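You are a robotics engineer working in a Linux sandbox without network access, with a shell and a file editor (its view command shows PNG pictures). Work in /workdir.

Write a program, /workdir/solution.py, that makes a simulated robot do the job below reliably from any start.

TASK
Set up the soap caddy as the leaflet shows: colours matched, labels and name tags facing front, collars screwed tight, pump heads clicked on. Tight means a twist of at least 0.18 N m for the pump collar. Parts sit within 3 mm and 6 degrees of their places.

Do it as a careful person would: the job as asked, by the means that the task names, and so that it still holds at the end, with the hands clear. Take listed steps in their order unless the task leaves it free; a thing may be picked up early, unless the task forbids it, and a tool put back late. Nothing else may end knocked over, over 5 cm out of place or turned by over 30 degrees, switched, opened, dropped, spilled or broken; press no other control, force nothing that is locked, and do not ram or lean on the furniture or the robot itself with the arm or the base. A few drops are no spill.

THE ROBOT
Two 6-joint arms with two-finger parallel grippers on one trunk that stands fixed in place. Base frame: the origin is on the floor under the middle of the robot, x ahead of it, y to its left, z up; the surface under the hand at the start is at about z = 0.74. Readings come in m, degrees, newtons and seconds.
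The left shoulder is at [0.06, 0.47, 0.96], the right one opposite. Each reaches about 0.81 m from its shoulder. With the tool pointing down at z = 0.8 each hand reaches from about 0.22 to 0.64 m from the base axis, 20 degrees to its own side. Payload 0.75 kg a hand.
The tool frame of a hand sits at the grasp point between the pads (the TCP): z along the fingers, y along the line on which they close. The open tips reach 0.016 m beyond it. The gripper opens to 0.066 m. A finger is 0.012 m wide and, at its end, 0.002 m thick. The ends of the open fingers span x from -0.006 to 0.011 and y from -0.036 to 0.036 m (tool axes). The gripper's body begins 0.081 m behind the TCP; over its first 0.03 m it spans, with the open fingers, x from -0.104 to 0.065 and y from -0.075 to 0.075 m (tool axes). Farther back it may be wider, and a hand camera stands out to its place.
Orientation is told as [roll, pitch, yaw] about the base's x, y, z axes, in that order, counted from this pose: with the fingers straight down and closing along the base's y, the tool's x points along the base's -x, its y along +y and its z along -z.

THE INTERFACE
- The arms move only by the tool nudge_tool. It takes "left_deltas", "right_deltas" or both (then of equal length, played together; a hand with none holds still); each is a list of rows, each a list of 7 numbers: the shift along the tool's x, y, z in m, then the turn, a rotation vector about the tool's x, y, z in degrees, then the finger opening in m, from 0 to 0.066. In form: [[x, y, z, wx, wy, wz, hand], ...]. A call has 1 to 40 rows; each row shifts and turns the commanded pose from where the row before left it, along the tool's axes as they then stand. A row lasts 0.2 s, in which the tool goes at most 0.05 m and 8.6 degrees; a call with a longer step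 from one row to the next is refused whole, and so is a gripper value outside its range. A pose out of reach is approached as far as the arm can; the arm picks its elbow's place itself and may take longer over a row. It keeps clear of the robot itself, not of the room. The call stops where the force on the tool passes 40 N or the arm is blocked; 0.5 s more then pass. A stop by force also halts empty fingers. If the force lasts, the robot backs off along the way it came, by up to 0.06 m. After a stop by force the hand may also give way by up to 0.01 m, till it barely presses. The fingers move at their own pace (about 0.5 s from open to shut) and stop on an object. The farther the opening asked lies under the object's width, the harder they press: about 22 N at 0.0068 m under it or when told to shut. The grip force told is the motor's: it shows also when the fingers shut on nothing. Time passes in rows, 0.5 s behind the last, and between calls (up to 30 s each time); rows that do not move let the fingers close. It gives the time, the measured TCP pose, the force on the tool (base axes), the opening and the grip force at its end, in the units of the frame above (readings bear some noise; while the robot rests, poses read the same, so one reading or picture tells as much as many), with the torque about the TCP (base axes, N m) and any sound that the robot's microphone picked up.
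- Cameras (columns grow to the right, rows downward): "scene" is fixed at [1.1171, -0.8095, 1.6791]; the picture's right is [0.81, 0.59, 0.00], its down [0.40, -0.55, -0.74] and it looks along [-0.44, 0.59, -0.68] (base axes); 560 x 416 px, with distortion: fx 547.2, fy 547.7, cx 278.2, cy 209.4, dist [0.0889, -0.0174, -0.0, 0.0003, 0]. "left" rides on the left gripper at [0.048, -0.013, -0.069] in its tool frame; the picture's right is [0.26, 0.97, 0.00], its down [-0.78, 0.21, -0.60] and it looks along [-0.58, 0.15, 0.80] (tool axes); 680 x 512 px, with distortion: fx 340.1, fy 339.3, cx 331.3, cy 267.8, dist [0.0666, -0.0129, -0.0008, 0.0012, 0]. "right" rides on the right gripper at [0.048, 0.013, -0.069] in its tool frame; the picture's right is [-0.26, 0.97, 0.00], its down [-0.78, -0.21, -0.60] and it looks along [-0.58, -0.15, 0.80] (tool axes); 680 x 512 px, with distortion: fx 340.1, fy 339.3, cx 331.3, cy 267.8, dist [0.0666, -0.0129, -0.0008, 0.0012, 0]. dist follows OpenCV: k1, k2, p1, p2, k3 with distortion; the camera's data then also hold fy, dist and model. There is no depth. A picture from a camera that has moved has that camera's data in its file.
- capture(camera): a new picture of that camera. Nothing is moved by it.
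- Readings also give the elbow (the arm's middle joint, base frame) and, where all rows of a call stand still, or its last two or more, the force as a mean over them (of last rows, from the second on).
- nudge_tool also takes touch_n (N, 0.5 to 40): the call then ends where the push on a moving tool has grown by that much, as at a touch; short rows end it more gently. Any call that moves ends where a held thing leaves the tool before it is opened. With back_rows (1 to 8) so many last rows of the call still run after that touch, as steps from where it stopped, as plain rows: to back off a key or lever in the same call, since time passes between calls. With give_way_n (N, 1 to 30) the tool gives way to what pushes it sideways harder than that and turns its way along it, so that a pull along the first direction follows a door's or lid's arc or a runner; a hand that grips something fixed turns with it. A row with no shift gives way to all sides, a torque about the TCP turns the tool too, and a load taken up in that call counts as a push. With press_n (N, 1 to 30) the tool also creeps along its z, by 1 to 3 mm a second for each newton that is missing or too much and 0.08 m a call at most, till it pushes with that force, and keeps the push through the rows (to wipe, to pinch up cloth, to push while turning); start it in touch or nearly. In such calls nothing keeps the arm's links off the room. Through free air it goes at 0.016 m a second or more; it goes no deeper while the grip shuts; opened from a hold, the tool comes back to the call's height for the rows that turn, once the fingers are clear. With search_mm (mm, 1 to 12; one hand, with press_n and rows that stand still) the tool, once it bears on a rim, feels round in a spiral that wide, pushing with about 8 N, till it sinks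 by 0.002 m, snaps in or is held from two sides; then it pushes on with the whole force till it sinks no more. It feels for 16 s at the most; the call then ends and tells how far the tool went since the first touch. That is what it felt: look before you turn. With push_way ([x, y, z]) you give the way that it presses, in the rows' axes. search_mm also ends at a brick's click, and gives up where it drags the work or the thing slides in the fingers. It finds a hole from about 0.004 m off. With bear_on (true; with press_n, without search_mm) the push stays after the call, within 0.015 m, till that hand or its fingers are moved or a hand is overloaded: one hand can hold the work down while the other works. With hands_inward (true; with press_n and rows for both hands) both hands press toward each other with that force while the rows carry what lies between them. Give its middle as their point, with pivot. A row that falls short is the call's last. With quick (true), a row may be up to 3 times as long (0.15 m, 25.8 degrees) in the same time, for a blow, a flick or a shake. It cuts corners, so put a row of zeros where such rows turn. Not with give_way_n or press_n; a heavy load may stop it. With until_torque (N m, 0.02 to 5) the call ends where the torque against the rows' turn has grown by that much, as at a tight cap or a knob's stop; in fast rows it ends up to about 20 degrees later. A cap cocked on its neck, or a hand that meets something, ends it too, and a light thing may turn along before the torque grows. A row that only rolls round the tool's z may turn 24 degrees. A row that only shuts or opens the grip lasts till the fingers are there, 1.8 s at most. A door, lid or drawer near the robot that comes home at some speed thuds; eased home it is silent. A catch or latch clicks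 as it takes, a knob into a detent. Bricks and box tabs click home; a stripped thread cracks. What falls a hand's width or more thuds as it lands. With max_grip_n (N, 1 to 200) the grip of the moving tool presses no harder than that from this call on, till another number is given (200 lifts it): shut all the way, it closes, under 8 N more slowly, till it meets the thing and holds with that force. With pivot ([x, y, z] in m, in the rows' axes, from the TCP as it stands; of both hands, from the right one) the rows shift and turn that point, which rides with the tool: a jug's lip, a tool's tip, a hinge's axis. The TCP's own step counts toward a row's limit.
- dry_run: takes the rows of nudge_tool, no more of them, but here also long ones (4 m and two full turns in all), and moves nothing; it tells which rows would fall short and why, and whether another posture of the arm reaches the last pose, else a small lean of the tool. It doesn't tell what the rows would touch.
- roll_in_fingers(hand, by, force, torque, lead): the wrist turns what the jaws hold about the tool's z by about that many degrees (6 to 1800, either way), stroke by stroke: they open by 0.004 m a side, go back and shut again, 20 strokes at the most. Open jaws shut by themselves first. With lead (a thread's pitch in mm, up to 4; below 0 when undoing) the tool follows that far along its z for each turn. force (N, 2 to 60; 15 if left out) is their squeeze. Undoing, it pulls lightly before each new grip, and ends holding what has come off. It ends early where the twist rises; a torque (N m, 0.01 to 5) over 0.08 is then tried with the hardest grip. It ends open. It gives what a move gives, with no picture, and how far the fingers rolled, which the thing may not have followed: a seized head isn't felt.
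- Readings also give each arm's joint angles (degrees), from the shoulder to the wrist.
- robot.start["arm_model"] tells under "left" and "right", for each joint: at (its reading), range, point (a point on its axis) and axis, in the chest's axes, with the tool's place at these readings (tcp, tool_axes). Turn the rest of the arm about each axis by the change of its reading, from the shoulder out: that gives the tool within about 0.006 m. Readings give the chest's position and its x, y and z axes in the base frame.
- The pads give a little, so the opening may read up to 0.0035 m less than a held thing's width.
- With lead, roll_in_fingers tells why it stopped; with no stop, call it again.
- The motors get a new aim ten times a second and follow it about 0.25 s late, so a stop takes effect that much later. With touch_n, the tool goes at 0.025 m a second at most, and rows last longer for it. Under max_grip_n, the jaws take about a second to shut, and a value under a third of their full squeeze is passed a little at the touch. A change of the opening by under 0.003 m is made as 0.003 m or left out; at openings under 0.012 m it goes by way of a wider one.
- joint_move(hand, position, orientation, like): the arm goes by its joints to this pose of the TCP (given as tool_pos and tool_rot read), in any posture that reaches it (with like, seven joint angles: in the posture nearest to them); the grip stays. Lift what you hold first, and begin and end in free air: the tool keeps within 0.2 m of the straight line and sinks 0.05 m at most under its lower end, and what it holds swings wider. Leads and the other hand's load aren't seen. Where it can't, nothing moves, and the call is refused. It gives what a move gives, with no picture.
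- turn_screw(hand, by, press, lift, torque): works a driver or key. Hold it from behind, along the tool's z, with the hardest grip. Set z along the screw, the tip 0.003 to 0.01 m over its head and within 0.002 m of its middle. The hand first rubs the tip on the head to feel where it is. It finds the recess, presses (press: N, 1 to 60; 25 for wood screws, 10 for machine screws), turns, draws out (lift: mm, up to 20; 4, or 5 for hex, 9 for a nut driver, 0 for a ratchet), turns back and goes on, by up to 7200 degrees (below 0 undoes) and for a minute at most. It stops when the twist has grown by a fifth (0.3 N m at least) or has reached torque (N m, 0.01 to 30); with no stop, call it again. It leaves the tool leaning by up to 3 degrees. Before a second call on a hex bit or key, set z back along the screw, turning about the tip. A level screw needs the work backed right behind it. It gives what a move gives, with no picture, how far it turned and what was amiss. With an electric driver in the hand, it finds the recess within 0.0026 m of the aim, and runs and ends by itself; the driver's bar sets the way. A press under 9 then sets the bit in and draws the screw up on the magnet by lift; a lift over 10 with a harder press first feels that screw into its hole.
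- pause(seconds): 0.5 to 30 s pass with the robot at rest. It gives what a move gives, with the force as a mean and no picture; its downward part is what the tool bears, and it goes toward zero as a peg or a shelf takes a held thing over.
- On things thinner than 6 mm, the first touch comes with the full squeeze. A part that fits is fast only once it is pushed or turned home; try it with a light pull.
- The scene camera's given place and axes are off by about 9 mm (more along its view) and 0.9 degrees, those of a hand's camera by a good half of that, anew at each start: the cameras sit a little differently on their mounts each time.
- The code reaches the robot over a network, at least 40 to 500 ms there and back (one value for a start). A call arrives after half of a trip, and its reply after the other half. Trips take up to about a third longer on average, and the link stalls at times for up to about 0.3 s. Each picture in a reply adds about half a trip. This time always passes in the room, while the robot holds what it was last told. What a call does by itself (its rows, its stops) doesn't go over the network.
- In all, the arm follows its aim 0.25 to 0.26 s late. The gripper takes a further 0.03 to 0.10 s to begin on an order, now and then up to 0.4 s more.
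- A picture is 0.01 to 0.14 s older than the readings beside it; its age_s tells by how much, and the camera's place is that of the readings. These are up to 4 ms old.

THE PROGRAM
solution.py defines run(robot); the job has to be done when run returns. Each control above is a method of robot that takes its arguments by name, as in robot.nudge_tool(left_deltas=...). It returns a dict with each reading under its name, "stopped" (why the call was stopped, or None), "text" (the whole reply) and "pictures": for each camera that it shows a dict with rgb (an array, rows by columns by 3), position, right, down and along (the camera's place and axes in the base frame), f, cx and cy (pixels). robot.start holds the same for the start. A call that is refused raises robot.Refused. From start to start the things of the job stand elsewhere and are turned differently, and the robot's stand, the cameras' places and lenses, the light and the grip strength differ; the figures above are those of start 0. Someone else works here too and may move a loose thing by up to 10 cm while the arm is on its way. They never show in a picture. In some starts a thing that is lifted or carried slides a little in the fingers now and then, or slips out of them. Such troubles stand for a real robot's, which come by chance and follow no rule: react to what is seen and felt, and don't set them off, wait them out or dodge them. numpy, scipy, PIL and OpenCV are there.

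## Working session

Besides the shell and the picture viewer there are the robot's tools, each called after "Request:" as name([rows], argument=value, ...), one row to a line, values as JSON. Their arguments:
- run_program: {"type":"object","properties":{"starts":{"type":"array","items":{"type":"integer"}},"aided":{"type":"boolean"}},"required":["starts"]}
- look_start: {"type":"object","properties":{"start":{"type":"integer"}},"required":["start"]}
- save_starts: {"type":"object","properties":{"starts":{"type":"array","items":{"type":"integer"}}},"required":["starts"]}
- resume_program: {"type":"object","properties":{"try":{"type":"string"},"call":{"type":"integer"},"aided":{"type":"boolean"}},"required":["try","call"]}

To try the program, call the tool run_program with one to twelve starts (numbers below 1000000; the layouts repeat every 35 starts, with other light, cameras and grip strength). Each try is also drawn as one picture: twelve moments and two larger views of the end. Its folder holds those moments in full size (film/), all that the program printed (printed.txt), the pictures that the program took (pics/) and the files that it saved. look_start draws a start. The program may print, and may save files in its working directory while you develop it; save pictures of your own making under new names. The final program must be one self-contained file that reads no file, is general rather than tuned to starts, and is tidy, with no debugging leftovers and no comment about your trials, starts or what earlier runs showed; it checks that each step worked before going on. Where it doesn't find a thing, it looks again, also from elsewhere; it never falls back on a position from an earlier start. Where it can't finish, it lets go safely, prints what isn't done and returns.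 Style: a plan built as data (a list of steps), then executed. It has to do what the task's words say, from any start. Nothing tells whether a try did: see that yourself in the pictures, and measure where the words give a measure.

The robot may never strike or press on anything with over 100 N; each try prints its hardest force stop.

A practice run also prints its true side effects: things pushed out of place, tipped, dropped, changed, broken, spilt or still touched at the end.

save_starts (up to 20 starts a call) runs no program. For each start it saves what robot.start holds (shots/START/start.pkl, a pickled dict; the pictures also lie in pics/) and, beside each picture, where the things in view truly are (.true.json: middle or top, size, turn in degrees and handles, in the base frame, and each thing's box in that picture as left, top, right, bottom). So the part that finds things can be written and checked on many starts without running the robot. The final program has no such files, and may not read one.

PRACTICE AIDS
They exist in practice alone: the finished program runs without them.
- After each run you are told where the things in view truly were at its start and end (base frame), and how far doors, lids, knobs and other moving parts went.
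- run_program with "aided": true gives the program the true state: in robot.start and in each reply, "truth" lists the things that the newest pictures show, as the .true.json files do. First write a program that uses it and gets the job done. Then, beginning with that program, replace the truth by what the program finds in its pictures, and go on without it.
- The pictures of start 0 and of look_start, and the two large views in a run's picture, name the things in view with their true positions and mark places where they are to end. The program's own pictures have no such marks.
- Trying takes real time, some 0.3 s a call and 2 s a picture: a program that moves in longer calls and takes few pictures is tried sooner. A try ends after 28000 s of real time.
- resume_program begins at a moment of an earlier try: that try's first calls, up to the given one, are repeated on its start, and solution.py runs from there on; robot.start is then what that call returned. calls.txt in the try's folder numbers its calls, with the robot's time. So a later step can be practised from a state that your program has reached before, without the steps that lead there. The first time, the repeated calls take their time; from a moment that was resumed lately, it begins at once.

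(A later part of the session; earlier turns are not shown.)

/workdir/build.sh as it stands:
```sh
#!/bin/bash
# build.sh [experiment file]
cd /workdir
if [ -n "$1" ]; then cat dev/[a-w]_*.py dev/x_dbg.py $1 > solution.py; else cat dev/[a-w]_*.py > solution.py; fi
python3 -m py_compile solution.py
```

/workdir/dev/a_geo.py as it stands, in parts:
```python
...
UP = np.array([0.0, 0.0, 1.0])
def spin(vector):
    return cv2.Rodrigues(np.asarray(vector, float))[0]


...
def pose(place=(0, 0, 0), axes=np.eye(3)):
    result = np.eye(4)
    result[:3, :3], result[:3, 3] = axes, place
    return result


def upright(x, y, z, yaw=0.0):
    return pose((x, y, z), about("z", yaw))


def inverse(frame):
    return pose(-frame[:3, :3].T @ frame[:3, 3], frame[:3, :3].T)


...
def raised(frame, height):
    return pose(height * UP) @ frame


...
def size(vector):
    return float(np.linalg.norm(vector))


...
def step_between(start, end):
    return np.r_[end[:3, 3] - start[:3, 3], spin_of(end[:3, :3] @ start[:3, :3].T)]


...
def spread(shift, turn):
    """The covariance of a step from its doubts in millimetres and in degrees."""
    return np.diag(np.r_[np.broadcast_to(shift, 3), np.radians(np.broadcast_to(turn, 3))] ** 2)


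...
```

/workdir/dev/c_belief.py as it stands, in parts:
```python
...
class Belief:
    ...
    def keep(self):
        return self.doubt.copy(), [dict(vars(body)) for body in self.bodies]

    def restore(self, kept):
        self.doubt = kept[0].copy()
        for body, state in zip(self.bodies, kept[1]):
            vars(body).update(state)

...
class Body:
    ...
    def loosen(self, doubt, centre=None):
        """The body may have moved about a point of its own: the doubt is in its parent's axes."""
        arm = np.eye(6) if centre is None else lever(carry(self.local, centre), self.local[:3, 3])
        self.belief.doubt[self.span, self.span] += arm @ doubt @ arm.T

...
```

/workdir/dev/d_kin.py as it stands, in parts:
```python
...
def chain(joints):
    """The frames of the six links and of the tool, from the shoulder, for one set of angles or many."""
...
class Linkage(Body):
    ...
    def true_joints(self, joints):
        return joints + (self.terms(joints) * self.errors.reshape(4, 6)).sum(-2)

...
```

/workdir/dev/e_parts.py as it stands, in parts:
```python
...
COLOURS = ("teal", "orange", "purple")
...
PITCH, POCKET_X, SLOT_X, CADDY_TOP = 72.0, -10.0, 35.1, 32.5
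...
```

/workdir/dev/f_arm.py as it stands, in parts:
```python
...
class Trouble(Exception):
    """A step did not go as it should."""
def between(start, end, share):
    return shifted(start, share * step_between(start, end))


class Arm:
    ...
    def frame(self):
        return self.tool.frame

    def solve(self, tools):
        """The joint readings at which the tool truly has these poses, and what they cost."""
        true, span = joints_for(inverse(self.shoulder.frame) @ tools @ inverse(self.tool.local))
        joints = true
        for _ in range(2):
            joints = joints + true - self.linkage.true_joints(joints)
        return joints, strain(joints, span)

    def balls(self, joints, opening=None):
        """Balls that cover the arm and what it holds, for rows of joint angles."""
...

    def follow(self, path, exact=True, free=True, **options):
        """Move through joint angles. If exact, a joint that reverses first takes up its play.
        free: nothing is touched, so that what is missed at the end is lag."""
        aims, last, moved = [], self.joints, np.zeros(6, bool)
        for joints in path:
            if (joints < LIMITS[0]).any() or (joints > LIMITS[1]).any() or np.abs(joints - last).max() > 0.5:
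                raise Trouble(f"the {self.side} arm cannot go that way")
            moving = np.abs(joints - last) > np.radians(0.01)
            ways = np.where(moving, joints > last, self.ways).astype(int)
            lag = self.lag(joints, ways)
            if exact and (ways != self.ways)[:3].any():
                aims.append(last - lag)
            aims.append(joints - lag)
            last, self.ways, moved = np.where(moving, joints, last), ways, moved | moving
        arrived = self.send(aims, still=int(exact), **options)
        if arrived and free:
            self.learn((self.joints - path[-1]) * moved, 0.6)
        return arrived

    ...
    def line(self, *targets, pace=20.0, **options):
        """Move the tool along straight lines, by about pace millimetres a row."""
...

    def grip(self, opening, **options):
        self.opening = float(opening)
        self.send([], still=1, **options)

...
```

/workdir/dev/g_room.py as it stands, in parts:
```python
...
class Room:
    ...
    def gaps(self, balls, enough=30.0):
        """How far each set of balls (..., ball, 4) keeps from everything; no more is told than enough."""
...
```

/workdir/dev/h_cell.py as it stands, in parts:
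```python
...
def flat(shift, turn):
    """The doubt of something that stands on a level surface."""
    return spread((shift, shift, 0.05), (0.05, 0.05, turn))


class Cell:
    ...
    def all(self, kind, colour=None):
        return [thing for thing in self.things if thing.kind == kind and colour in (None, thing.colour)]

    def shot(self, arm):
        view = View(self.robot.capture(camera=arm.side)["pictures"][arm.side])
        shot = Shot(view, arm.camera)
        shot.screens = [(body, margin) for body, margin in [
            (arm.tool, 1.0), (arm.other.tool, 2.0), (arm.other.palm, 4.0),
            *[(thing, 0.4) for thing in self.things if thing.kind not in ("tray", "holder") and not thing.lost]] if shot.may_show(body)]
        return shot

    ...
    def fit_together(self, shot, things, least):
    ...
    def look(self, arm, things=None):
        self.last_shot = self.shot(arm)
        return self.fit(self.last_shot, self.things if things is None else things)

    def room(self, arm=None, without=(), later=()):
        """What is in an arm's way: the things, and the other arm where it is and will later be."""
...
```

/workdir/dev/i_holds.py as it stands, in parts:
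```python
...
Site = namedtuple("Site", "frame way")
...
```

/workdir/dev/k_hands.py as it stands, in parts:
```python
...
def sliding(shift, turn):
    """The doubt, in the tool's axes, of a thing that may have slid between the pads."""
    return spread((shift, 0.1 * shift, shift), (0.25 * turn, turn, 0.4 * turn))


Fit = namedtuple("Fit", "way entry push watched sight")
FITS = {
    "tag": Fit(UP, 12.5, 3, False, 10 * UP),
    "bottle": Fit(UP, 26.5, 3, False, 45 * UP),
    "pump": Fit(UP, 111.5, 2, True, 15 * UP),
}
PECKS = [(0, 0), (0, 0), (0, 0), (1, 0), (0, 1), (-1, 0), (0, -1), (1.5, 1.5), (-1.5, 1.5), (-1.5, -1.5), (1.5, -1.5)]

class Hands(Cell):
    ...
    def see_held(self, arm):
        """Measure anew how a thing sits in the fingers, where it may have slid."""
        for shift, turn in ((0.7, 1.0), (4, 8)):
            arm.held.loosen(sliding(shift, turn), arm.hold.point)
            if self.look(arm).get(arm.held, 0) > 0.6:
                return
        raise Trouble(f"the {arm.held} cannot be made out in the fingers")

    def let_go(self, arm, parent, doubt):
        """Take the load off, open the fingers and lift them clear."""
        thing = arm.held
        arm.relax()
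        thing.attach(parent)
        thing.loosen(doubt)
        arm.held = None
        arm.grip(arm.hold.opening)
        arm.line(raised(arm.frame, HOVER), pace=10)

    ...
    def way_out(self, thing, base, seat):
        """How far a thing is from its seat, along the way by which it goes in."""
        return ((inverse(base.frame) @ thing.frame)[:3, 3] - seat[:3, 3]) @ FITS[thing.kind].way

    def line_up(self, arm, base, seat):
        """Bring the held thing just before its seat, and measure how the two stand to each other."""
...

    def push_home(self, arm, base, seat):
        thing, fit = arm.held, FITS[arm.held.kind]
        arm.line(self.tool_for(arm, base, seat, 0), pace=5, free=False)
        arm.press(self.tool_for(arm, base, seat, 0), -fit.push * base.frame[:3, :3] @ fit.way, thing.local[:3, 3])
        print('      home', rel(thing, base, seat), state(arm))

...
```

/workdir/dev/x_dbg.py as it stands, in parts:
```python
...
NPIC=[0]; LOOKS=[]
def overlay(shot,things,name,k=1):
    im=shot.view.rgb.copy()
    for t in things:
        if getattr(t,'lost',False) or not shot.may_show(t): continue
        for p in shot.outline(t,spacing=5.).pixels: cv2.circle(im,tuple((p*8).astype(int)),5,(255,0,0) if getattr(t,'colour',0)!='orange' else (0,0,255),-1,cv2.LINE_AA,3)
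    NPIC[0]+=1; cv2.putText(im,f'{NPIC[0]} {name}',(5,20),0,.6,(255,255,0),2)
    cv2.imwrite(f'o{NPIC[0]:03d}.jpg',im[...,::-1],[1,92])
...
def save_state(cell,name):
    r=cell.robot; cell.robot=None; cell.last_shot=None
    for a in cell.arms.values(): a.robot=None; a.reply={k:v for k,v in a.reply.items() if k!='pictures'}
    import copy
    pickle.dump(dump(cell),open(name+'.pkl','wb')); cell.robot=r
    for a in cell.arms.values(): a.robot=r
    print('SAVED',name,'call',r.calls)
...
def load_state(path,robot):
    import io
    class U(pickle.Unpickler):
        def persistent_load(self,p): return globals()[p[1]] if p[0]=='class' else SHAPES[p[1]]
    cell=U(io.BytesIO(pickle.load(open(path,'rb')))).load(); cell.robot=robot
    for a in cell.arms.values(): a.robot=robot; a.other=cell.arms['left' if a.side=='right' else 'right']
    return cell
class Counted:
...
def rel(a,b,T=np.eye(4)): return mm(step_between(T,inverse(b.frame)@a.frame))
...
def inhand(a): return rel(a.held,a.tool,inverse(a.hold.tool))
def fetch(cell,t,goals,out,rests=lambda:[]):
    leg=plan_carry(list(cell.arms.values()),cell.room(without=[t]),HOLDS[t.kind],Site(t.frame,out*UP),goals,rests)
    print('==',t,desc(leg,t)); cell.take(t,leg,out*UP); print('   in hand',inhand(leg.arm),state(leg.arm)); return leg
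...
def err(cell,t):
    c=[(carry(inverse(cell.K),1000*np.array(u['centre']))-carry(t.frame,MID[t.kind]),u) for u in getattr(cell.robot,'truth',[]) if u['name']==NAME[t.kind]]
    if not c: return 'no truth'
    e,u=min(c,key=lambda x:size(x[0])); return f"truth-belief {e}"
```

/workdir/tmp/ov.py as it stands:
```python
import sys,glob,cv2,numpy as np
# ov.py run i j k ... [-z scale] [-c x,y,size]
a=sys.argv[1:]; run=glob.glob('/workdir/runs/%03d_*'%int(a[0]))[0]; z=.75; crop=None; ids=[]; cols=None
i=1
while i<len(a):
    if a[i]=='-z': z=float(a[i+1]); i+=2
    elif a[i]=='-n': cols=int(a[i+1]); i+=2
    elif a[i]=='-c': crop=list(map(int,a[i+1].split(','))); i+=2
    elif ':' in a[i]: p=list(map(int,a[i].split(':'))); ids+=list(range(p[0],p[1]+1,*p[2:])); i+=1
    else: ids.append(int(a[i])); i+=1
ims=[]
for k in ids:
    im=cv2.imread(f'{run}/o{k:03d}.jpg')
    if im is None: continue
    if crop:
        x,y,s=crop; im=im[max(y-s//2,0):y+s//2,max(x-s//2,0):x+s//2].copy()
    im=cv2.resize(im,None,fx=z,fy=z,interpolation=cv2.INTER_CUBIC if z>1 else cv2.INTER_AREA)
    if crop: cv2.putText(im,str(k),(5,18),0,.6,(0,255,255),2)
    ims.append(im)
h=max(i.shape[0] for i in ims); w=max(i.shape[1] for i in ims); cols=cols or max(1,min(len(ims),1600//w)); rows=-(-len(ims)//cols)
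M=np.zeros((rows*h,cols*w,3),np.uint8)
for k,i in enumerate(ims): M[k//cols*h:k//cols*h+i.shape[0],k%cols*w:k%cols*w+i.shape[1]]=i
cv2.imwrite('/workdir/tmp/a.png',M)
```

Request:
resume_program(try="025_start7", call=72, aided=true)

```text
start 7: the program crashed; ended at 245 s after 78 calls; force stops 0; side effects: sc tag2 is still touched; picture: runs/027_start7/film.png
truly, at the start (base frame, m): square pump bottle middle [0.429, -0.317, 0.803], turned 98.0 degrees; name tag middle [0.524, -0.232, 0.762], turned 90.0 degrees; dip tube pump middle [0.41, 0.191, 0.819], turned 90.0 degrees; lock clip middle [0.605, -0.403, 0.75], turned 90.0 degrees; square pump bottle middle [0.429, -0.232, 0.803], turned 84.0 degrees; name tag middle [0.523, -0.402, 0.762], turned 90.0 degrees; dip tube pump middle [0.41, 0.263, 0.819], turned 90.0 degrees; lock clip middle [0.606, -0.318, 0.75], turned 90.0 degrees; square pump bottle middle [0.428, -0.402, 0.803], turned 94.0 degrees; name tag middle [0.524, -0.317, 0.762], turned 90.0 degrees; dip tube pump middle [0.411, 0.335, 0.819], turned 90.0 degrees; lock clip middle [0.606, -0.233, 0.75], turned 90.0 degrees; pump collar middle [0.507, 0.178, 0.752], turned 90.0 degrees; press-on pump head middle [0.6, 0.181, 0.754], turned 105.0 degrees; pump collar middle [0.507, 0.263, 0.752], turned 90.0 degrees; press-on pump head middle [0.601, 0.26, 0.754], turned 80.0 degrees
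truly, at the end (base frame, m): square pump bottle middle [0.427, -0.317, 0.803], turned 98.0 degrees; name tag middle [0.523, -0.233, 0.762], turned 90.0 degrees; dip tube pump middle [0.41, 0.191, 0.819], turned 90.0 degrees; lock clip middle [0.604, -0.403, 0.75], turned 90.0 degrees; square pump bottle middle [0.428, -0.232, 0.803], turned 84.0 degrees; name tag middle [0.522, -0.403, 0.762], turned 90.0 degrees; dip tube pump middle [0.41, 0.263, 0.819], turned 90.0 degrees; lock clip middle [0.604, -0.319, 0.75], turned 90.0 degrees; square pump bottle middle [0.427, -0.402, 0.803], turned 94.0 degrees; name tag middle [0.468, 0.036, 0.799], turned 85.0 degrees; dip tube pump middle [0.411, 0.335, 0.819], turned 90.0 degrees; lock clip middle [0.605, -0.234, 0.75], turned 90.0 degrees; pump collar middle [0.507, 0.178, 0.752], turned 90.0 degrees; press-on pump head middle [0.6, 0.181, 0.754], turned 105.0 degrees; pump collar middle [0.507, 0.263, 0.752], turned 90.0 degrees; press-on pump head middle [0.601, 0.26, 0.754], turned 80.0 degrees
 -0.56  6.11  0.52 -1.99 -0.33] truth-belief [-0.97 -1.42  1.31] bias [-1.93 -0.06 -0.01]
      peck (1.5, 1.5) [ 0.29  0.64 10.98] [ 1.22  1.57 11.51  0.32 -0.17 -0.18]
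   look 14 peck tool [ 0.21 -0.09  0.3   0.01 -0.04 -0.  ] r caddy:0.72 pump:0.02 purple tag:0.96 0.2s
        seen [ 1.57  1.75 11.31  0.06 -0.26 -0.06] [ 0.74 -0.64  6.63  0.49 -1.72 -0.46] truth-belief [-1.34 -1.77  2.14]
        felt [ 1.59  1.81 12.18  1.03 -0.45 -0.14] [ 0.27 -0.65  5.92  0.7  -2.7  -0.47] truth-belief [-1.28 -1.53  1.28] bias [-1.91 -0.06 -0.01]
      peck (-1.5, 1.5) [-3.06  1.93 13.23] [-2.59  3.01 13.    0.61 -0.37 -0.25]
   look 15 peck tool [ 0.14  0.14  0.16  0.07 -0.02 -0.01] r caddy:0.69 pump:0.00 purple tag:0.96 0.2s
        seen [-2.49  2.72 12.61 -0.47 -0.32 -0.16] [ 1.   -0.6   6.13  0.61 -1.56 -0.53] truth-belief [-0.34 -1.16  1.82]
        felt [-2.49  2.69 12.34 -0.78 -0.26 -0.14] [ 1.15 -0.6   6.35  0.55 -1.25 -0.52] truth-belief [-0.36 -1.22  2.09] bias [-1.42 -1.14 -0.01]
      peck (-1.5, -1.5) [-2.07 -2.89 11.88] [-1.38 -2.09 11.61  0.35 -0.17 -0.23]
   look 16 peck tool [ 0.07  0.13  0.31  0.06 -0.01 -0.01] r caddy:0.72 pump:0.00 purple tag:0.97 0.2s
        seen [-1.39 -1.81 11.75  0.23  0.11 -0.31] [ 1.18 -0.51  6.52  0.34 -1.08 -0.31] truth-belief [-1.2  -1.29  1.69]
        felt [-1.36 -1.71 12.23  0.86 -0.02 -0.35] [ 0.84 -0.53  6.15  0.47 -1.71 -0.34] truth-belief [-1.18 -1.21  1.2 ] bias [-1.51 -0.88 -0.01]
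      peck (1.5, -1.5) [ 0.15 -3.15 11.1 ] [ 1.52 -3.08 11.62  0.21 -0.16 -0.37]
   look 17 peck tool [ 0.03  0.34 -0.02  0.08 -0.09  0.04] r caddy:0.72 pump:0.00 purple tag:0.93 0.2s
        seen [ 1.55 -2.41 11.26  0.14 -0.08 -0.2 ] [ 0.81 -0.49  6.55  0.26 -1.55 -0.37] truth-belief [-1.02 -1.48  2.16]
        felt [ 1.58 -2.33 12.17  1.18 -0.3  -0.29] [ 0.29 -0.51  5.82  0.49 -2.6  -0.4 ] truth-belief [-0.97 -1.24  1.26] bias [-1.52 -0.17 -0.  ]
Traceback (most recent call last):
  File "solution.py", line 1544, in run
    cell.line_up(A,caddy,seat); cell.peck(A,caddy,seat); cell.push_home(A,caddy,seat)
                                ~~~~~~~~~^^^^^^^^^^^^^^
  File "solution.py", line 1393, in peck
    raise Trouble(f"the {thing} does not go into its place")
<run_path>.Trouble: the purple tag does not go into its place
```

```bash
cd /workdir; grep -v "look" runs/027_start7/printed.txt | cut -c1-170 | head -32;  python3 tmp/ov.py 27 7 8 9 11 13 15 -c 310,185,200 -z 2.6 -n 3
```

```text
== purple tag right lean 30 az 270 down w4.2 cost 0.69
   in hand [-1.81 -0.26  1.33 -0.19 -2.36 -1.04] t=165.4 F=[ 0.3  0.  -3.3] M=[-0.02 -0.13 -0.06] w=2.9/26.7
truth-belief [-1.6  -1.4   0.15]
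      own [-2.42 -1.74 18.29 -0.75  0.53 -0.02] [ 0.09  0.09  1.87 -0.6   0.13 -0.39] truth-belief [ 0.1  -0.52 -2.73]
      peck (0, 0) [ 2.49  0.55 15.99] [ 3.1   1.33 16.03  0.78 -0.24 -0.44]
        seen [ 2.98 -0.94 16.05 -2.2   0.26 -1.69] [ 2.31  0.32  0.95 -0.42  3.1   0.91] truth-belief [-0.32  0.74 -2.52]
        felt [ 3.57  0.86 12.76 -4.34  0.34 -1.33] [ 2.45 -0.02  4.59 -0.64  5.26  0.6 ] truth-belief [-1.11 -1.67  0.77] bias [-2.12 -0.7  -0.01]
      peck (0, 0) [-1.97 -0.47  9.29] [-1.81 -0.33  9.12  0.21 -0.23  0.16]
        seen [-0.69 -0.67  8.92 -0.59 -1.    0.22] [ 3.31 -0.39  4.61 -0.16  6.03  0.15] truth-belief [-1.02 -1.24  1.62]
        felt [-0.71 -0.26 11.92  3.36 -1.49  0.01] [ 1.24 -0.48  2.45  0.4   2.07  0.09] truth-belief [-0.77 -0.42 -1.34] bias [-1.32 -0.68 -0.01]
      peck (0, 0) [-1.5   0.89 15.5 ] [ 1.03  0.04 14.69  0.63 -0.6  -0.24]
        seen [ 1.45  2.05 13.09  2.97 -0.54 -0.21] [ 0.89 -0.33  5.06  0.22 -0.25  0.11] truth-belief [-1.29 -1.53  0.47]
        felt [ 1.43  2.02 12.38  2.26 -0.39 -0.16] [ 1.3  -0.31  5.63  0.07  0.47  0.13] truth-belief [-1.33 -1.72  1.17] bias [-2.24 -0.76 -0.01]
      peck (1, 0) [-1.71 -0.74 12.17] [ 0.19 -0.59 12.24  0.42 -0.25 -0.21]
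        seen [ 0.82  0.07 11.45  1.21 -0.31 -0.18] [ 1.64 -0.35  6.85  0.   -0.26  0.06] truth-belief [-0.56 -2.05  2.1 ]
        felt [ 0.84  0.12 12.2   2.09 -0.5  -0.24] [ 1.21 -0.37  6.25  0.2  -1.14  0.03] truth-belief [-0.5  -1.82  1.35] bias [-2.05 -0.55 -0.01]
      peck (0, 1) [-2.72  0.85 11.97] [ 0.76 -0.19 11.72  0.3  -0.34 -0.29]
        seen [ 1.03 -0.05 11.49 -0.   -0.43 -0.12] [ 1.28 -0.46  6.8   0.18 -0.87 -0.12] truth-belief [-0.7  -1.22  2.03]
        felt [ 1.04 -0.03 12.2   0.78 -0.58 -0.19] [ 0.91 -0.48  6.2   0.35 -1.65 -0.13] truth-belief [-0.64 -1.    1.32] bias [-2.52  0.29 -0.01]
      peck (-1, 0) [-4.05  0.92 12.22] [-1.31  0.26 12.69  0.53 -0.24 -0.07]
        seen [-1.27  0.31 11.99 -0.1  -0.31  0.12] [ 1.16 -0.53  6.68  0.33 -1.03 -0.31] truth-belief [-0.43 -1.7   1.5 ]
        felt [-1.26  0.34 12.26  0.22 -0.37  0.1 ] [ 1.   -0.54  6.47  0.4  -1.35 -0.32] truth-belief [-0.42 -1.63  1.23] bias [-2.32  0.15 -0.01]
      peck (0, -1) [-1.49 -1.47 11.76] [-0.92 -0.7  11.61  0.3  -0.12 -0.3 ]
        seen [-0.67 -0.64 11.28 -0.1  -0.04 -0.28] [ 1.22 -0.53  6.82  0.29 -0.92 -0.29] truth-belief [-1.02 -1.64  2.2 ]
        felt [-0.64 -0.53 12.17  0.96 -0.25 -0.37] [ 0.68 -0.56  6.11  0.52 -1.99 -0.33] truth-belief [-0.97 -1.42  1.31] bias [-1.93 -0.06 -0.01]
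      peck (1.5, 1.5) [ 0.29  0.64 10.98] [ 1.22  1.57 11.51  0.32 -0.17 -0.18]
        seen [ 1.57  1.75 11.31  0.06 -0.26 -0.06] [ 0.74 -0.64  6.63  0.49 -1.72 -0.46] truth-belief [-1.34 -1.77  2.14]
        felt [ 1.59  1.81 12.18  1.03 -0.45 -0.14] [ 0.27 -0.65  5.92  0.7  -2.7  -0.47] truth-belief [-1.28 -1.53  1.28] bias [-1.91 -0.06 -0.01]
      peck (-1.5, 1.5) [-3.06  1.93 13.23] [-2.59  3.01 13.    0.61 -0.37 -0.25]
        seen [-2.49  2.72 12.61 -0.47 -0.32 -0.16] [ 1.   -0.6   6.13  0.61 -1.56 -0.53] truth-belief [-0.34 -1.16  1.82]
        felt [-2.49  2.69 12.34 -0.78 -0.26 -0.14] [ 1.15 -0.6   6.35  0.55 -1.25 -0.52] truth-belief [-0.36 -1.22  2.09] bias [-1.42 -1.14 -0.01]
      peck (-1.5, -1.5) [-2.07 -2.89 11.88] [-1.38 -2.09 11.61  0.35 -0.17 -0.23]
```

View /workdir/tmp/a.png

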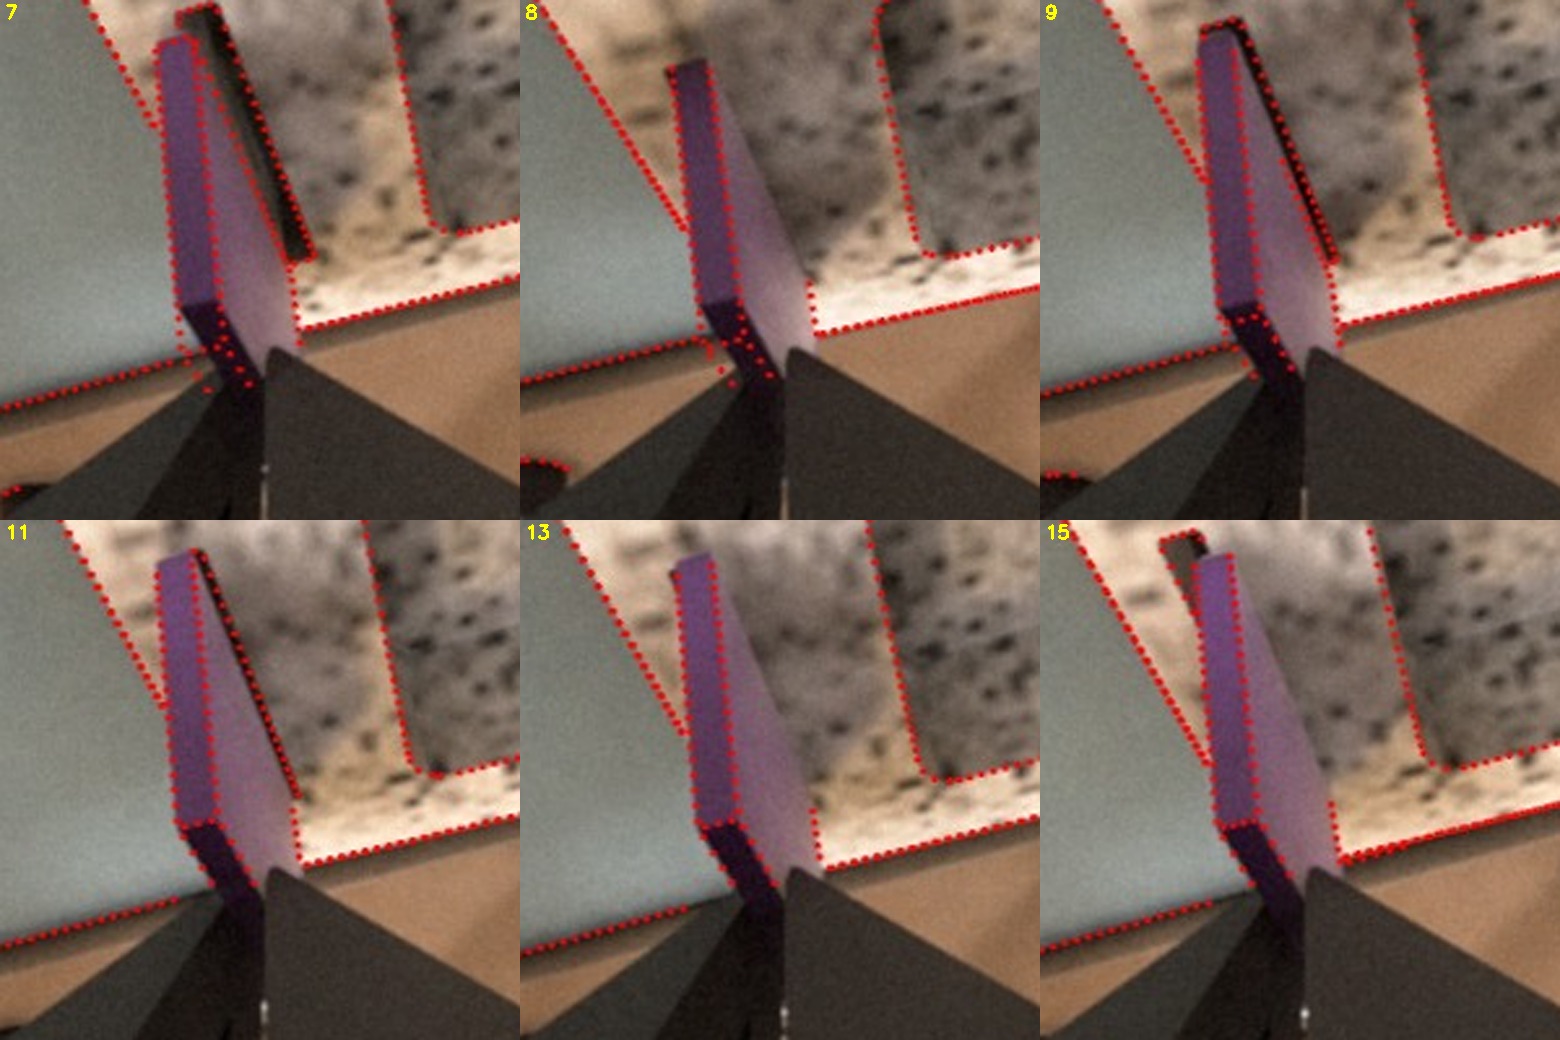

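```bash
cd /workdir; python3 - <<'E'
s=open('dev/h_cell.py').read()
s=s.replace('''*[(thing, 0.4) for thing in self.things if thing.kind not in ("tray", "holder") and not thing.lost]]''','''*[(thing, -2.0 if thing.kind == "caddy" else 0.4) for thing in self.things
              if thing.kind not in ("tray", "holder") and not thing.lost]]''')
open('dev/h_cell.py','w').write(s)
s=open('dev/k_hands.py').read()
a=s.index("        for shift, turn in ((0.7, 1.0)"); b=s.index("    def let_go")
s=s[:a]+'''        thing, shot = arm.held, self.shot(arm)
        self.fit(shot, [other for other in self.things if other is not thing])
        kept, fits = self.belief.keep(), []
        for shift, turn, penalty in ((0.5, 0.7, 0.0), (4, 5, 0.04), (8, 15, 0.08)):
            self.belief.restore(kept)
            thing.loosen(sliding(shift, turn), arm.hold.point)
            fits.append((self.fit_together(shot, [thing], 0.0)[thing] - penalty, self.belief.keep()))
        match, best = max(fits, key=lambda fit: fit[0])
        self.belief.restore(best)
        dbg_shot(self, arm, shot, 'held', [round(f[0], 2) for f in fits], inhand(arm))
        if match < 0.55:
            raise Trouble(f"the {thing} cannot be made out in the fingers")

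'''+s[b:]
s=s.replace('''    def push_home''','''    def lean_in(self, arm, base, seat, error=(0, 0)):
        """Dip one corner of the held thing into its opening, slide it against the walls and straighten it."""
        thing, fit = arm.held, FITS[arm.held.kind]
        options = []
        for signs in itertools.product((-1, 1), repeat=2):
            corner = np.r_[np.multiply(signs, fit.corner), 0]
            tools = []
            for x, y, out, lean in LEAN_IN:
                axes = spin(np.radians(lean * np.array([-signs[1] * fit.lean[1], signs[0] * fit.lean[0], 0])))
                shift = np.r_[np.multiply(signs, (x, y)) + error, fit.entry + out]
                tools.append(base.frame @ seat @ pose(corner + shift, axes) @ pose(-corner) @ inverse(thing.local))
            joints, costs = arm.solve(np.array(tools))
            gap = self.room(arm, without=[base]).gaps(arm.balls(joints), enough=8.0).min()
            options.append((costs.max() - 0.5 * gap, signs, tools))
        cost, signs, tools = min(options, key=lambda option: option[0])
        arm.line(tools[0], pace=6)
        out = f'      lean {signs} {cost:.1f} {rel(thing, base, seat)[:3]}'
        for tool in tools[1:]:
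            arm.path_line(tool, pace=2)
            out += f' {rel(thing, base, seat)[:3]}'
        print(out)

    def push_home''')
s=s.replace('''"way entry push watched sight")''','''"way entry push watched sight corner lean")''')
s=s.replace("False, 10 * UP)","False, 10 * UP, (2, 22), (3, 7))").replace("False, 45 * UP)","False, 45 * UP, (23, 23), (4, 4))").replace("True, 15 * UP)","True, 15 * UP, 0, 0)")
s=s.replace("PECKS = [","LEAN_IN = [(-3, -3, 4, 1), (-3, -3, -2, 1), (3, -3, -5, 1), (1.5, 3, -8, 1), (0, 0, -10, 0)]\nPECKS = [")
open('dev/k_hands.py','w').write(s)
s=open('dev/f_arm.py').read()
s=s.replace('''    def grip(self''','''    def path_line(self, target, pace):
        """Go on in touch with something: from the pose last asked for, not from the one reached."""
        start = self.shoulder.frame @ chain(self.linkage.true_joints(self.asked))[6] @ self.tool.local
        step = step_between(start, target)
        count = int(max(size(step[:3]), 100 * size(step[3:])) / pace) + 1
        self.follow(list(self.solve(np.array([between(start, target, (k + 1) / count) for k in range(count)]))[0]),
                    free=False, start=self.asked)

    def grip(self''')
s=s.replace("def follow(self, path, exact=True, free=True, **options)","def follow(self, path, exact=True, free=True, start=None, **options)")
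s=s.replace("aims, last, moved = [], self.joints, np.zeros(6, bool)","aims, last, moved = [], self.joints if start is None else start, np.zeros(6, bool)\n        self.asked = path[-1]")
open('dev/f_arm.py','w').write(s)
s=open('dev/x_dbg.py').read()
s+='''def dbg_shot(cell,arm,shot,name,*a):
    overlay(shot,cell.things,name); print('   look',NPIC[0],name,*a)
'''
open('dev/x_dbg.py','w').write(s)
E
cat > exp/e19.py <<'E'
def run(robot):
    robot=Counted(robot); robot.calls=72; cell=load_state('/workdir/runs/025_start7/s0.pkl',robot); R=cell.arms['right']; L=cell.arms['left']; caddy=cell.all('caddy')[0]
    for kind,x,z,out,cols in(('tag',SLOT_X,20,30,COLOURS[::-1]),('bottle',POCKET_X,6,25,COLOURS[::-1])):
        for c in cols:
            t=cell.all(kind,c)[0]; seat=upright(x,(COLOURS.index(c)-1)*72,z)
            leg=fetch(cell,t,[Site(caddy.frame@seat,(FITS[kind].entry+22)*UP)],out); A=leg.arm
            cell.line_up(A,caddy,seat)
            for e in ([(0,0),(2,0),(-2,0),(0,2),(0,-2)] if c!='orange' else [])+[(0,0),None,None]:
                cell.lean_in(A,caddy,seat,e or (0,0)); ok=cell.way_out(t,caddy,seat)<FITS[kind].entry-5; print('   TRIAL',e,ok)
                if ok and (e is None or c=='orange'): break
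                A.line(raised(A.frame,18 if ok else 8),pace=5,free=False); caddy.loosen(flat(.5,.3)); cell.see_held(A)
            else: return
            cell.push_home(A,caddy,seat)
            cell.let_go(A,caddy,spread(.7,.7)); caddy.loosen(flat(.3,.2)); cell.look(A); print('   seated',rel(t,caddy,seat),err(cell,t),robot.calls)
        save_state(cell,'s'+kind)
E
./build.sh exp/e19.py
```

```text
(no output)
```

Request:
resume_program(try="025_start7", call=72, aided=true)

```text
start 7: the program ran to its end; ended at 579 s after 234 calls; force stops 0; side effects: sc bottle2 is still touched; picture: runs/028_start7/film.png
truly, at the start (base frame, m): square pump bottle middle [0.429, -0.317, 0.803], turned 98.0 degrees; name tag middle [0.524, -0.232, 0.762], turned 90.0 degrees; dip tube pump middle [0.41, 0.191, 0.819], turned 90.0 degrees; lock clip middle [0.605, -0.403, 0.75], turned 90.0 degrees; square pump bottle middle [0.429, -0.232, 0.803], turned 84.0 degrees; name tag middle [0.523, -0.402, 0.762], turned 90.0 degrees; dip tube pump middle [0.41, 0.263, 0.819], turned 90.0 degrees; lock clip middle [0.606, -0.318, 0.75], turned 90.0 degrees; square pump bottle middle [0.428, -0.402, 0.803], turned 94.0 degrees; name tag middle [0.524, -0.317, 0.762], turned 90.0 degrees; dip tube pump middle [0.411, 0.335, 0.819], turned 90.0 degrees; lock clip middle [0.606, -0.233, 0.75], turned 90.0 degrees; pump collar middle [0.507, 0.178, 0.752], turned 90.0 degrees; press-on pump head middle [0.6, 0.181, 0.754], turned 105.0 degrees; pump collar middle [0.507, 0.263, 0.752], turned 90.0 degrees; press-on pump head middle [0.601, 0.26, 0.754], turned 80.0 degrees
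truly, at the end (base frame, m): square pump bottle middle [0.429, -0.317, 0.803], turned 98.0 degrees; name tag middle [0.453, -0.101, 0.778], turned 86.0 degrees; dip tube pump middle [0.41, 0.191, 0.819], turned 90.0 degrees; lock clip middle [0.606, -0.403, 0.75], turned 90.0 degrees; square pump bottle middle [0.429, -0.232, 0.803], turned 84.0 degrees; name tag middle [0.458, -0.03, 0.778], turned 85.0 degrees; dip tube pump middle [0.41, 0.263, 0.819], turned 90.0 degrees; lock clip middle [0.606, -0.318, 0.75], turned 90.0 degrees; square pump bottle middle [0.421, 0.048, 0.843], turned 88.0 degrees; name tag middle [0.464, 0.042, 0.778], turned 85.0 degrees; dip tube pump middle [0.411, 0.335, 0.819], turned 90.0 degrees; lock clip middle [0.607, -0.233, 0.75], turned 90.0 degrees; pump collar middle [0.507, 0.178, 0.752], turned 90.0 degrees; press-on pump head middle [0.6, 0.181, 0.754], turned 105.0 degrees; pump collar middle [0.507, 0.263, 0.752], turned 90.0 degrees; press-on pump head middle [0.601, 0.26, 0.754], turned 80.0 degrees
.61  0.2  -0.06 -0.15] r caddy:0.49 orange bottle:0.00 0.4s
   look 35 sighted tool [-0.12  0.23  0.08  0.14  0.11 -0.2 ] r caddy:0.41 orange bottle:0.00 0.5s
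   look 36 take tool [ 0.32  0.17  0.33  0.07 -0.01 -0.09] r caddy:0.29 orange bottle:0.06 0.5s
   look 37 held [0.82, 0.8, 0.75] [ 0.57 -1.44 -1.67 -0.78  0.01 -3.63]
   in hand [ 0.57 -1.44 -1.67 -0.78  0.01 -3.63] t=454.8 F=[ 0.3  0.1 -3. ] M=[-0.02 -0.11 -0.06] w=22.4/26.7
   look 38 held [0.77, 0.72, 0.68] [ 0.07 -1.27 -1.25 -0.62 -0.22 -3.07]
   look 39 line_up tool [ 0.34  0.21  0.51  0.06 -0.1   0.06] r caddy:0.89 purple bottle:0.75 pump:0.10 pump:0.37 0.5s
      own [-3.53 -0.52 32.56 -0.45  0.62 -0.31] [ 0.48 -1.25 -1.36 -0.65  0.04 -3.09] truth-belief [0.99 0.94 0.63]
      lean (-1, -1) -4.0 [ 3.04  0.95 31.69] [ 3.25  3.07 27.9 ] [ 0.1   2.23 26.46] [-0.84  0.18 25.64] [-0.74 -1.71 16.53]
   TRIAL (0, 0) True
   look 40 held [0.77, 0.76, 0.74] [-0.42 -0.12 -0.86 -1.24 -0.42 -3.14]
      lean (-1, -1) -4.0 [ 5.38  1.05 31.74] [ 4.44  3.01 27.87] [-0.12  3.59 26.68] [-1.09  1.52 25.89] [ 1.41  4.75 26.94]
   TRIAL (2, 0) False
   look 41 held [0.79, 0.77, 0.74] [ 1.63  0.33 -1.9  -1.45  0.68 -3.02]
      lean (-1, -1) -4.0 [ 0.66  2.24 33.7 ] [ 0.71  2.99 28.46] [-1.77  2.31 26.35] [-1.45 -1.66 23.69] [-2.03 -1.8  17.04]
   TRIAL (-2, 0) True
   look 42 held [0.76, 0.74, 0.72] [ 0.46  0.39 -1.27 -1.42  0.07 -2.96]
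      lean (-1, -1) -4.0 [ 0.64  4.1  32.9 ] [ 2.77  6.78 28.92] [ 0.77  5.68 26.76] [-2.03  3.8  26.29] [ 0.38  6.04 27.1 ]
   TRIAL (0, 2) False
   look 43 held [0.78, 0.75, 0.73] [ 2.48  0.7  -2.27 -1.59  1.17 -2.9 ]
      lean (-1, -1) -4.0 [ 2.28  1.33 33.31] [ 1.94  2.61 28.65] [-0.77  2.11 26.45] [-1.64 -1.55 24.34] [-1.88 -1.13 17.33]
   TRIAL (0, -2) True
   look 44 held [0.81, 0.73, 0.74] [ 2.5   0.65 -2.2  -1.54  1.22 -2.88]
      lean (-1, -1) -4.0 [ 2.7   3.59 33.89] [ 3.27  3.63 27.87] [-1.25  3.59 26.75] [-1.88  0.06 25.02] [ 0.6   3.9  25.31]
   TRIAL (0, 0) False
   look 45 held [0.77, 0.74, 0.73] [ 6.9  -0.28 -4.43 -1.19  3.7  -3.06]
      lean (-1, -1) -4.0 [ 1.44  4.14 32.87] [ 0.48  1.38 26.09] [-0.93  2.63 26.41] [-1.64 -1.35 24.27] [ 0.2   1.85 24.77]
   TRIAL None False
   look 46 held [0.74, 0.73, 0.69] [ 9.92 -0.73 -6.03 -1.04  5.45 -3.18]
      lean (-1, -1) -4.0 [ 2.83  2.68 33.81] [ 2.51  2.65 26.42] [-1.96  2.52 26.15] [-1.49 -1.22 23.4 ] [ 1.01  3.07 24.8 ]
   TRIAL None False
   look 47 held [0.74, 0.72, 0.69] [14.15 -1.11 -8.55 -0.91  7.95 -3.21]
```

```bash
cd /workdir; grep -v "look" runs/028_start7/printed.txt | cut -c1-170 | head -52;  python3 tmp/ov.py 28 34 37 39 42 -z 1.1 -n 2
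```

```text
== purple tag right lean 30 az 270 down w4.2 cost 0.69
   in hand [-0.93 -0.56  3.21 -0.02 -2.08 -1.11] t=168.0 F=[ 2.2  0.3 -3.6] M=[ 0.03 -0.09 -0.08] w=2.9/27.4
      own [-2.69 -0.97 18.32 -0.54  1.   -0.12] [-0.8  -0.61  4.25 -0.46 -1.32 -1.  ] truth-belief [-0.71 -2.19  2.18]
      lean (-1, -1) -3.3 [ 0.46  1.7  14.94] [ 1.47  1.44 13.  ] [ 0.27  2.29 12.12] [-0.3   1.6  12.98] [0.5  3.02 8.9 ]
   TRIAL (0, 0) False
      lean (-1, -1) -3.9 [ 4.51  2.31 18.1 ] [ 5.49  2.89 15.53] [ 0.38  3.3  10.4 ] [-0.68  2.75 11.27] [1.1  3.18 6.27]
   TRIAL (2, 0) True
      lean (-1, -1) -3.9 [ 1.84  2.85 17.35] [ 1.16  1.99 12.82] [-0.19  1.81 12.54] [-2.77 -0.   13.12] [0.28 2.71 9.08]
   TRIAL (-2, 0) False
      lean (-1, -1) -3.3 [ 3.02  5.2  18.53] [ 3.3   3.64 13.57] [ 0.45  3.56 10.82] [-0.33  2.04 12.48] [1.32 3.42 6.71]
   TRIAL (0, 2) True
      lean (-1, -1) -3.9 [ 4.79 -0.81 18.71] [ 3.95 -0.63 12.83] [ 0.94  0.14 12.86] [-2.08 -2.09 12.91] [ 2.85  0.67 10.36]
   TRIAL (0, -2) False
      lean (-1, -1) -3.7 [ 3.12  2.7  18.91] [ 2.51  3.35 14.19] [ 0.22  2.1  12.47] [-1.05  0.55 13.05] [ 3.07  3.13 10.69]
   TRIAL (0, 0) False
      lean (-1, -1) -3.6 [ 3.18  2.81 19.28] [ 3.75  2.35 12.96] [ 0.03  2.13 12.12] [-1.33  0.16 13.2 ] [0.85 3.64 6.83]
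   TRIAL None True
      home [ 0.15  3.25  0.83  0.49 -0.69  0.24] t=272.2 F=[3.1 4.3 3.7] M=[ 0.06 -0.01  0.09] w=2.9/26.8
   seated [ 0.1   0.91 -1.95  0.78 -0.6   0.04] truth-belief [-0.12  0.12  1.19] 142
== orange tag right lean 12 az 270 up w4.2 cost 0.09
   in hand [ 0.86  0.16 -0.37 -0.18  0.09 -0.29] t=294.3 F=[ 0.4  0.3 -2.7] M=[ 0.03 -0.11 -0.01] w=2.9/26.9
      own [-0.9  -0.37 19.75  0.08 -0.38 -0.13] [ 0.53  0.09  0.34 -0.13 -0.13 -0.06] truth-belief [-0.25  0.39  2.09]
      lean (-1, -1) -4.0 [ 2.68  2.21 19.46] [ 3.57  2.37 14.59] [ 2.68  1.92 14.58] [-0.69 -0.56 11.56] [ 0.6  -0.06  3.11]
   TRIAL (0, 0) True
      home [ 0.05 -0.18 -1.39  0.2  -0.13  0.08] t=315.4 F=[-1.7 -1.7  8. ] M=[-0.07  0.05  0.  ] w=2.9/27.1
   seated [-0.07  0.18 -2.17  0.44  0.    0.04] truth-belief [-0.04 -0.34  1.94] 168
== teal tag right lean 0 az 175 down w44.0 cost 0.01
   in hand [-1.12 -0.21 -0.24  0.25 -1.75  0.58] t=334.5 F=[ 0.1  0.  -3.2] M=[ 0.03 -0.12 -0.03] w=42.8/26.9
      own [ 0.28 -0.13 21.36  0.    0.33 -0.16] [-0.87 -0.24 -0.4   0.33 -1.46  0.7 ] truth-belief [0.24 0.47 1.36]
      lean (-1, -1) -4.0 [ 2.19  1.84 19.25] [ 0.76  0.21 10.63] [ 0.25  1.1  11.48] [ 0.17 -1.18 10.02] [ 1.29 -1.1   3.54]
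   TRIAL (0, 0) True
      lean (-1, -1) -4.0 [ 5.05  2.   18.95] [ 4.2   1.64 14.52] [ 3.67  1.75 14.62] [ 2.65  1.09 14.62] [ 4.77  2.27 12.17]
   TRIAL (2, 0) False
      lean (-1, -1) -4.0 [ 0.9   2.62 18.55] [ 0.16  2.33 12.93] [ 0.22  2.02 12.26] [ 0.45 -1.26 10.97] [ 0.78 -1.35  4.12]
   TRIAL (-2, 0) True
      lean (-1, -1) -4.0 [ 4.09  3.39 18.96] [ 3.54  2.88 14.62] [ 2.2   3.69 14.96] [ 0.22 -1.04  9.26] [ 1.51 -0.32  2.63]
   TRIAL (0, 2) True
      lean (-1, -1) -4.0 [ 2.38  0.17 18.81] [ 3.06  0.02 14.67] [ 0.29 -0.02 13.53] [ 0.31 -1.56 11.9 ] [ 1.18 -1.1   4.3 ]
   TRIAL (0, -2) True
      lean (-1, -1) -4.0 [ 2.45  3.03 18.74] [ 3.12  2.83 14.9 ] [ 0.77  0.34 11.13] [ 0.26 -1.4  10.37] [ 1.54 -1.14  3.64]
   TRIAL (0, 0) True
      lean (-1, -1) -4.0 [ 4.19  1.93 20.01] [ 1.53  3.15 13.4 ] [ 0.59  1.57 11.65] [ 0.59 -0.89  9.64] [ 1.58 -0.8   3.59]
   TRIAL None True
      home [ 0.88 -1.14 -1.5   0.05  0.1  -0.36] t=435.0 F=[-2.1 -2.   5.7] M=[ 0.05 -0.11 -0.03] w=42.8/26.2
   seated [ 0.44  0.19 -1.55 -0.51 -0.52  0.35] truth-belief [ 0.17 -0.03  1.26] 235
SAVED stag call 235
== purple bottle right lean 24 az 244 down w23.4 cost 0.36
   in hand [ 0.57 -1.44 -1.67 -0.78  0.01 -3.63] t=454.8 F=[ 0.3  0.1 -3. ] M=[-0.02 -0.11 -0.06] w=22.4/26.7
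      own [-3.53 -0.52 32.56 -0.45  0.62 -0.31] [ 0.48 -1.25 -1.36 -0.65  0.04 -3.09] truth-belief [0.99 0.94 0.63]
      lean (-1, -1) -4.0 [ 3.04  0.95 31.69] [ 3.25  3.07 27.9 ] [ 0.1   2.23 26.46] [-0.84  0.18 25.64] [-0.74 -1.71 16.53]
   TRIAL (0, 0) True
      lean (-1, -1) -4.0 [ 5.38  1.05 31.74] [ 4.44  3.01 27.87] [-0.12  3.59 26.68] [-1.09  1.52 25.89] [ 1.41  4.75 26.94]
```

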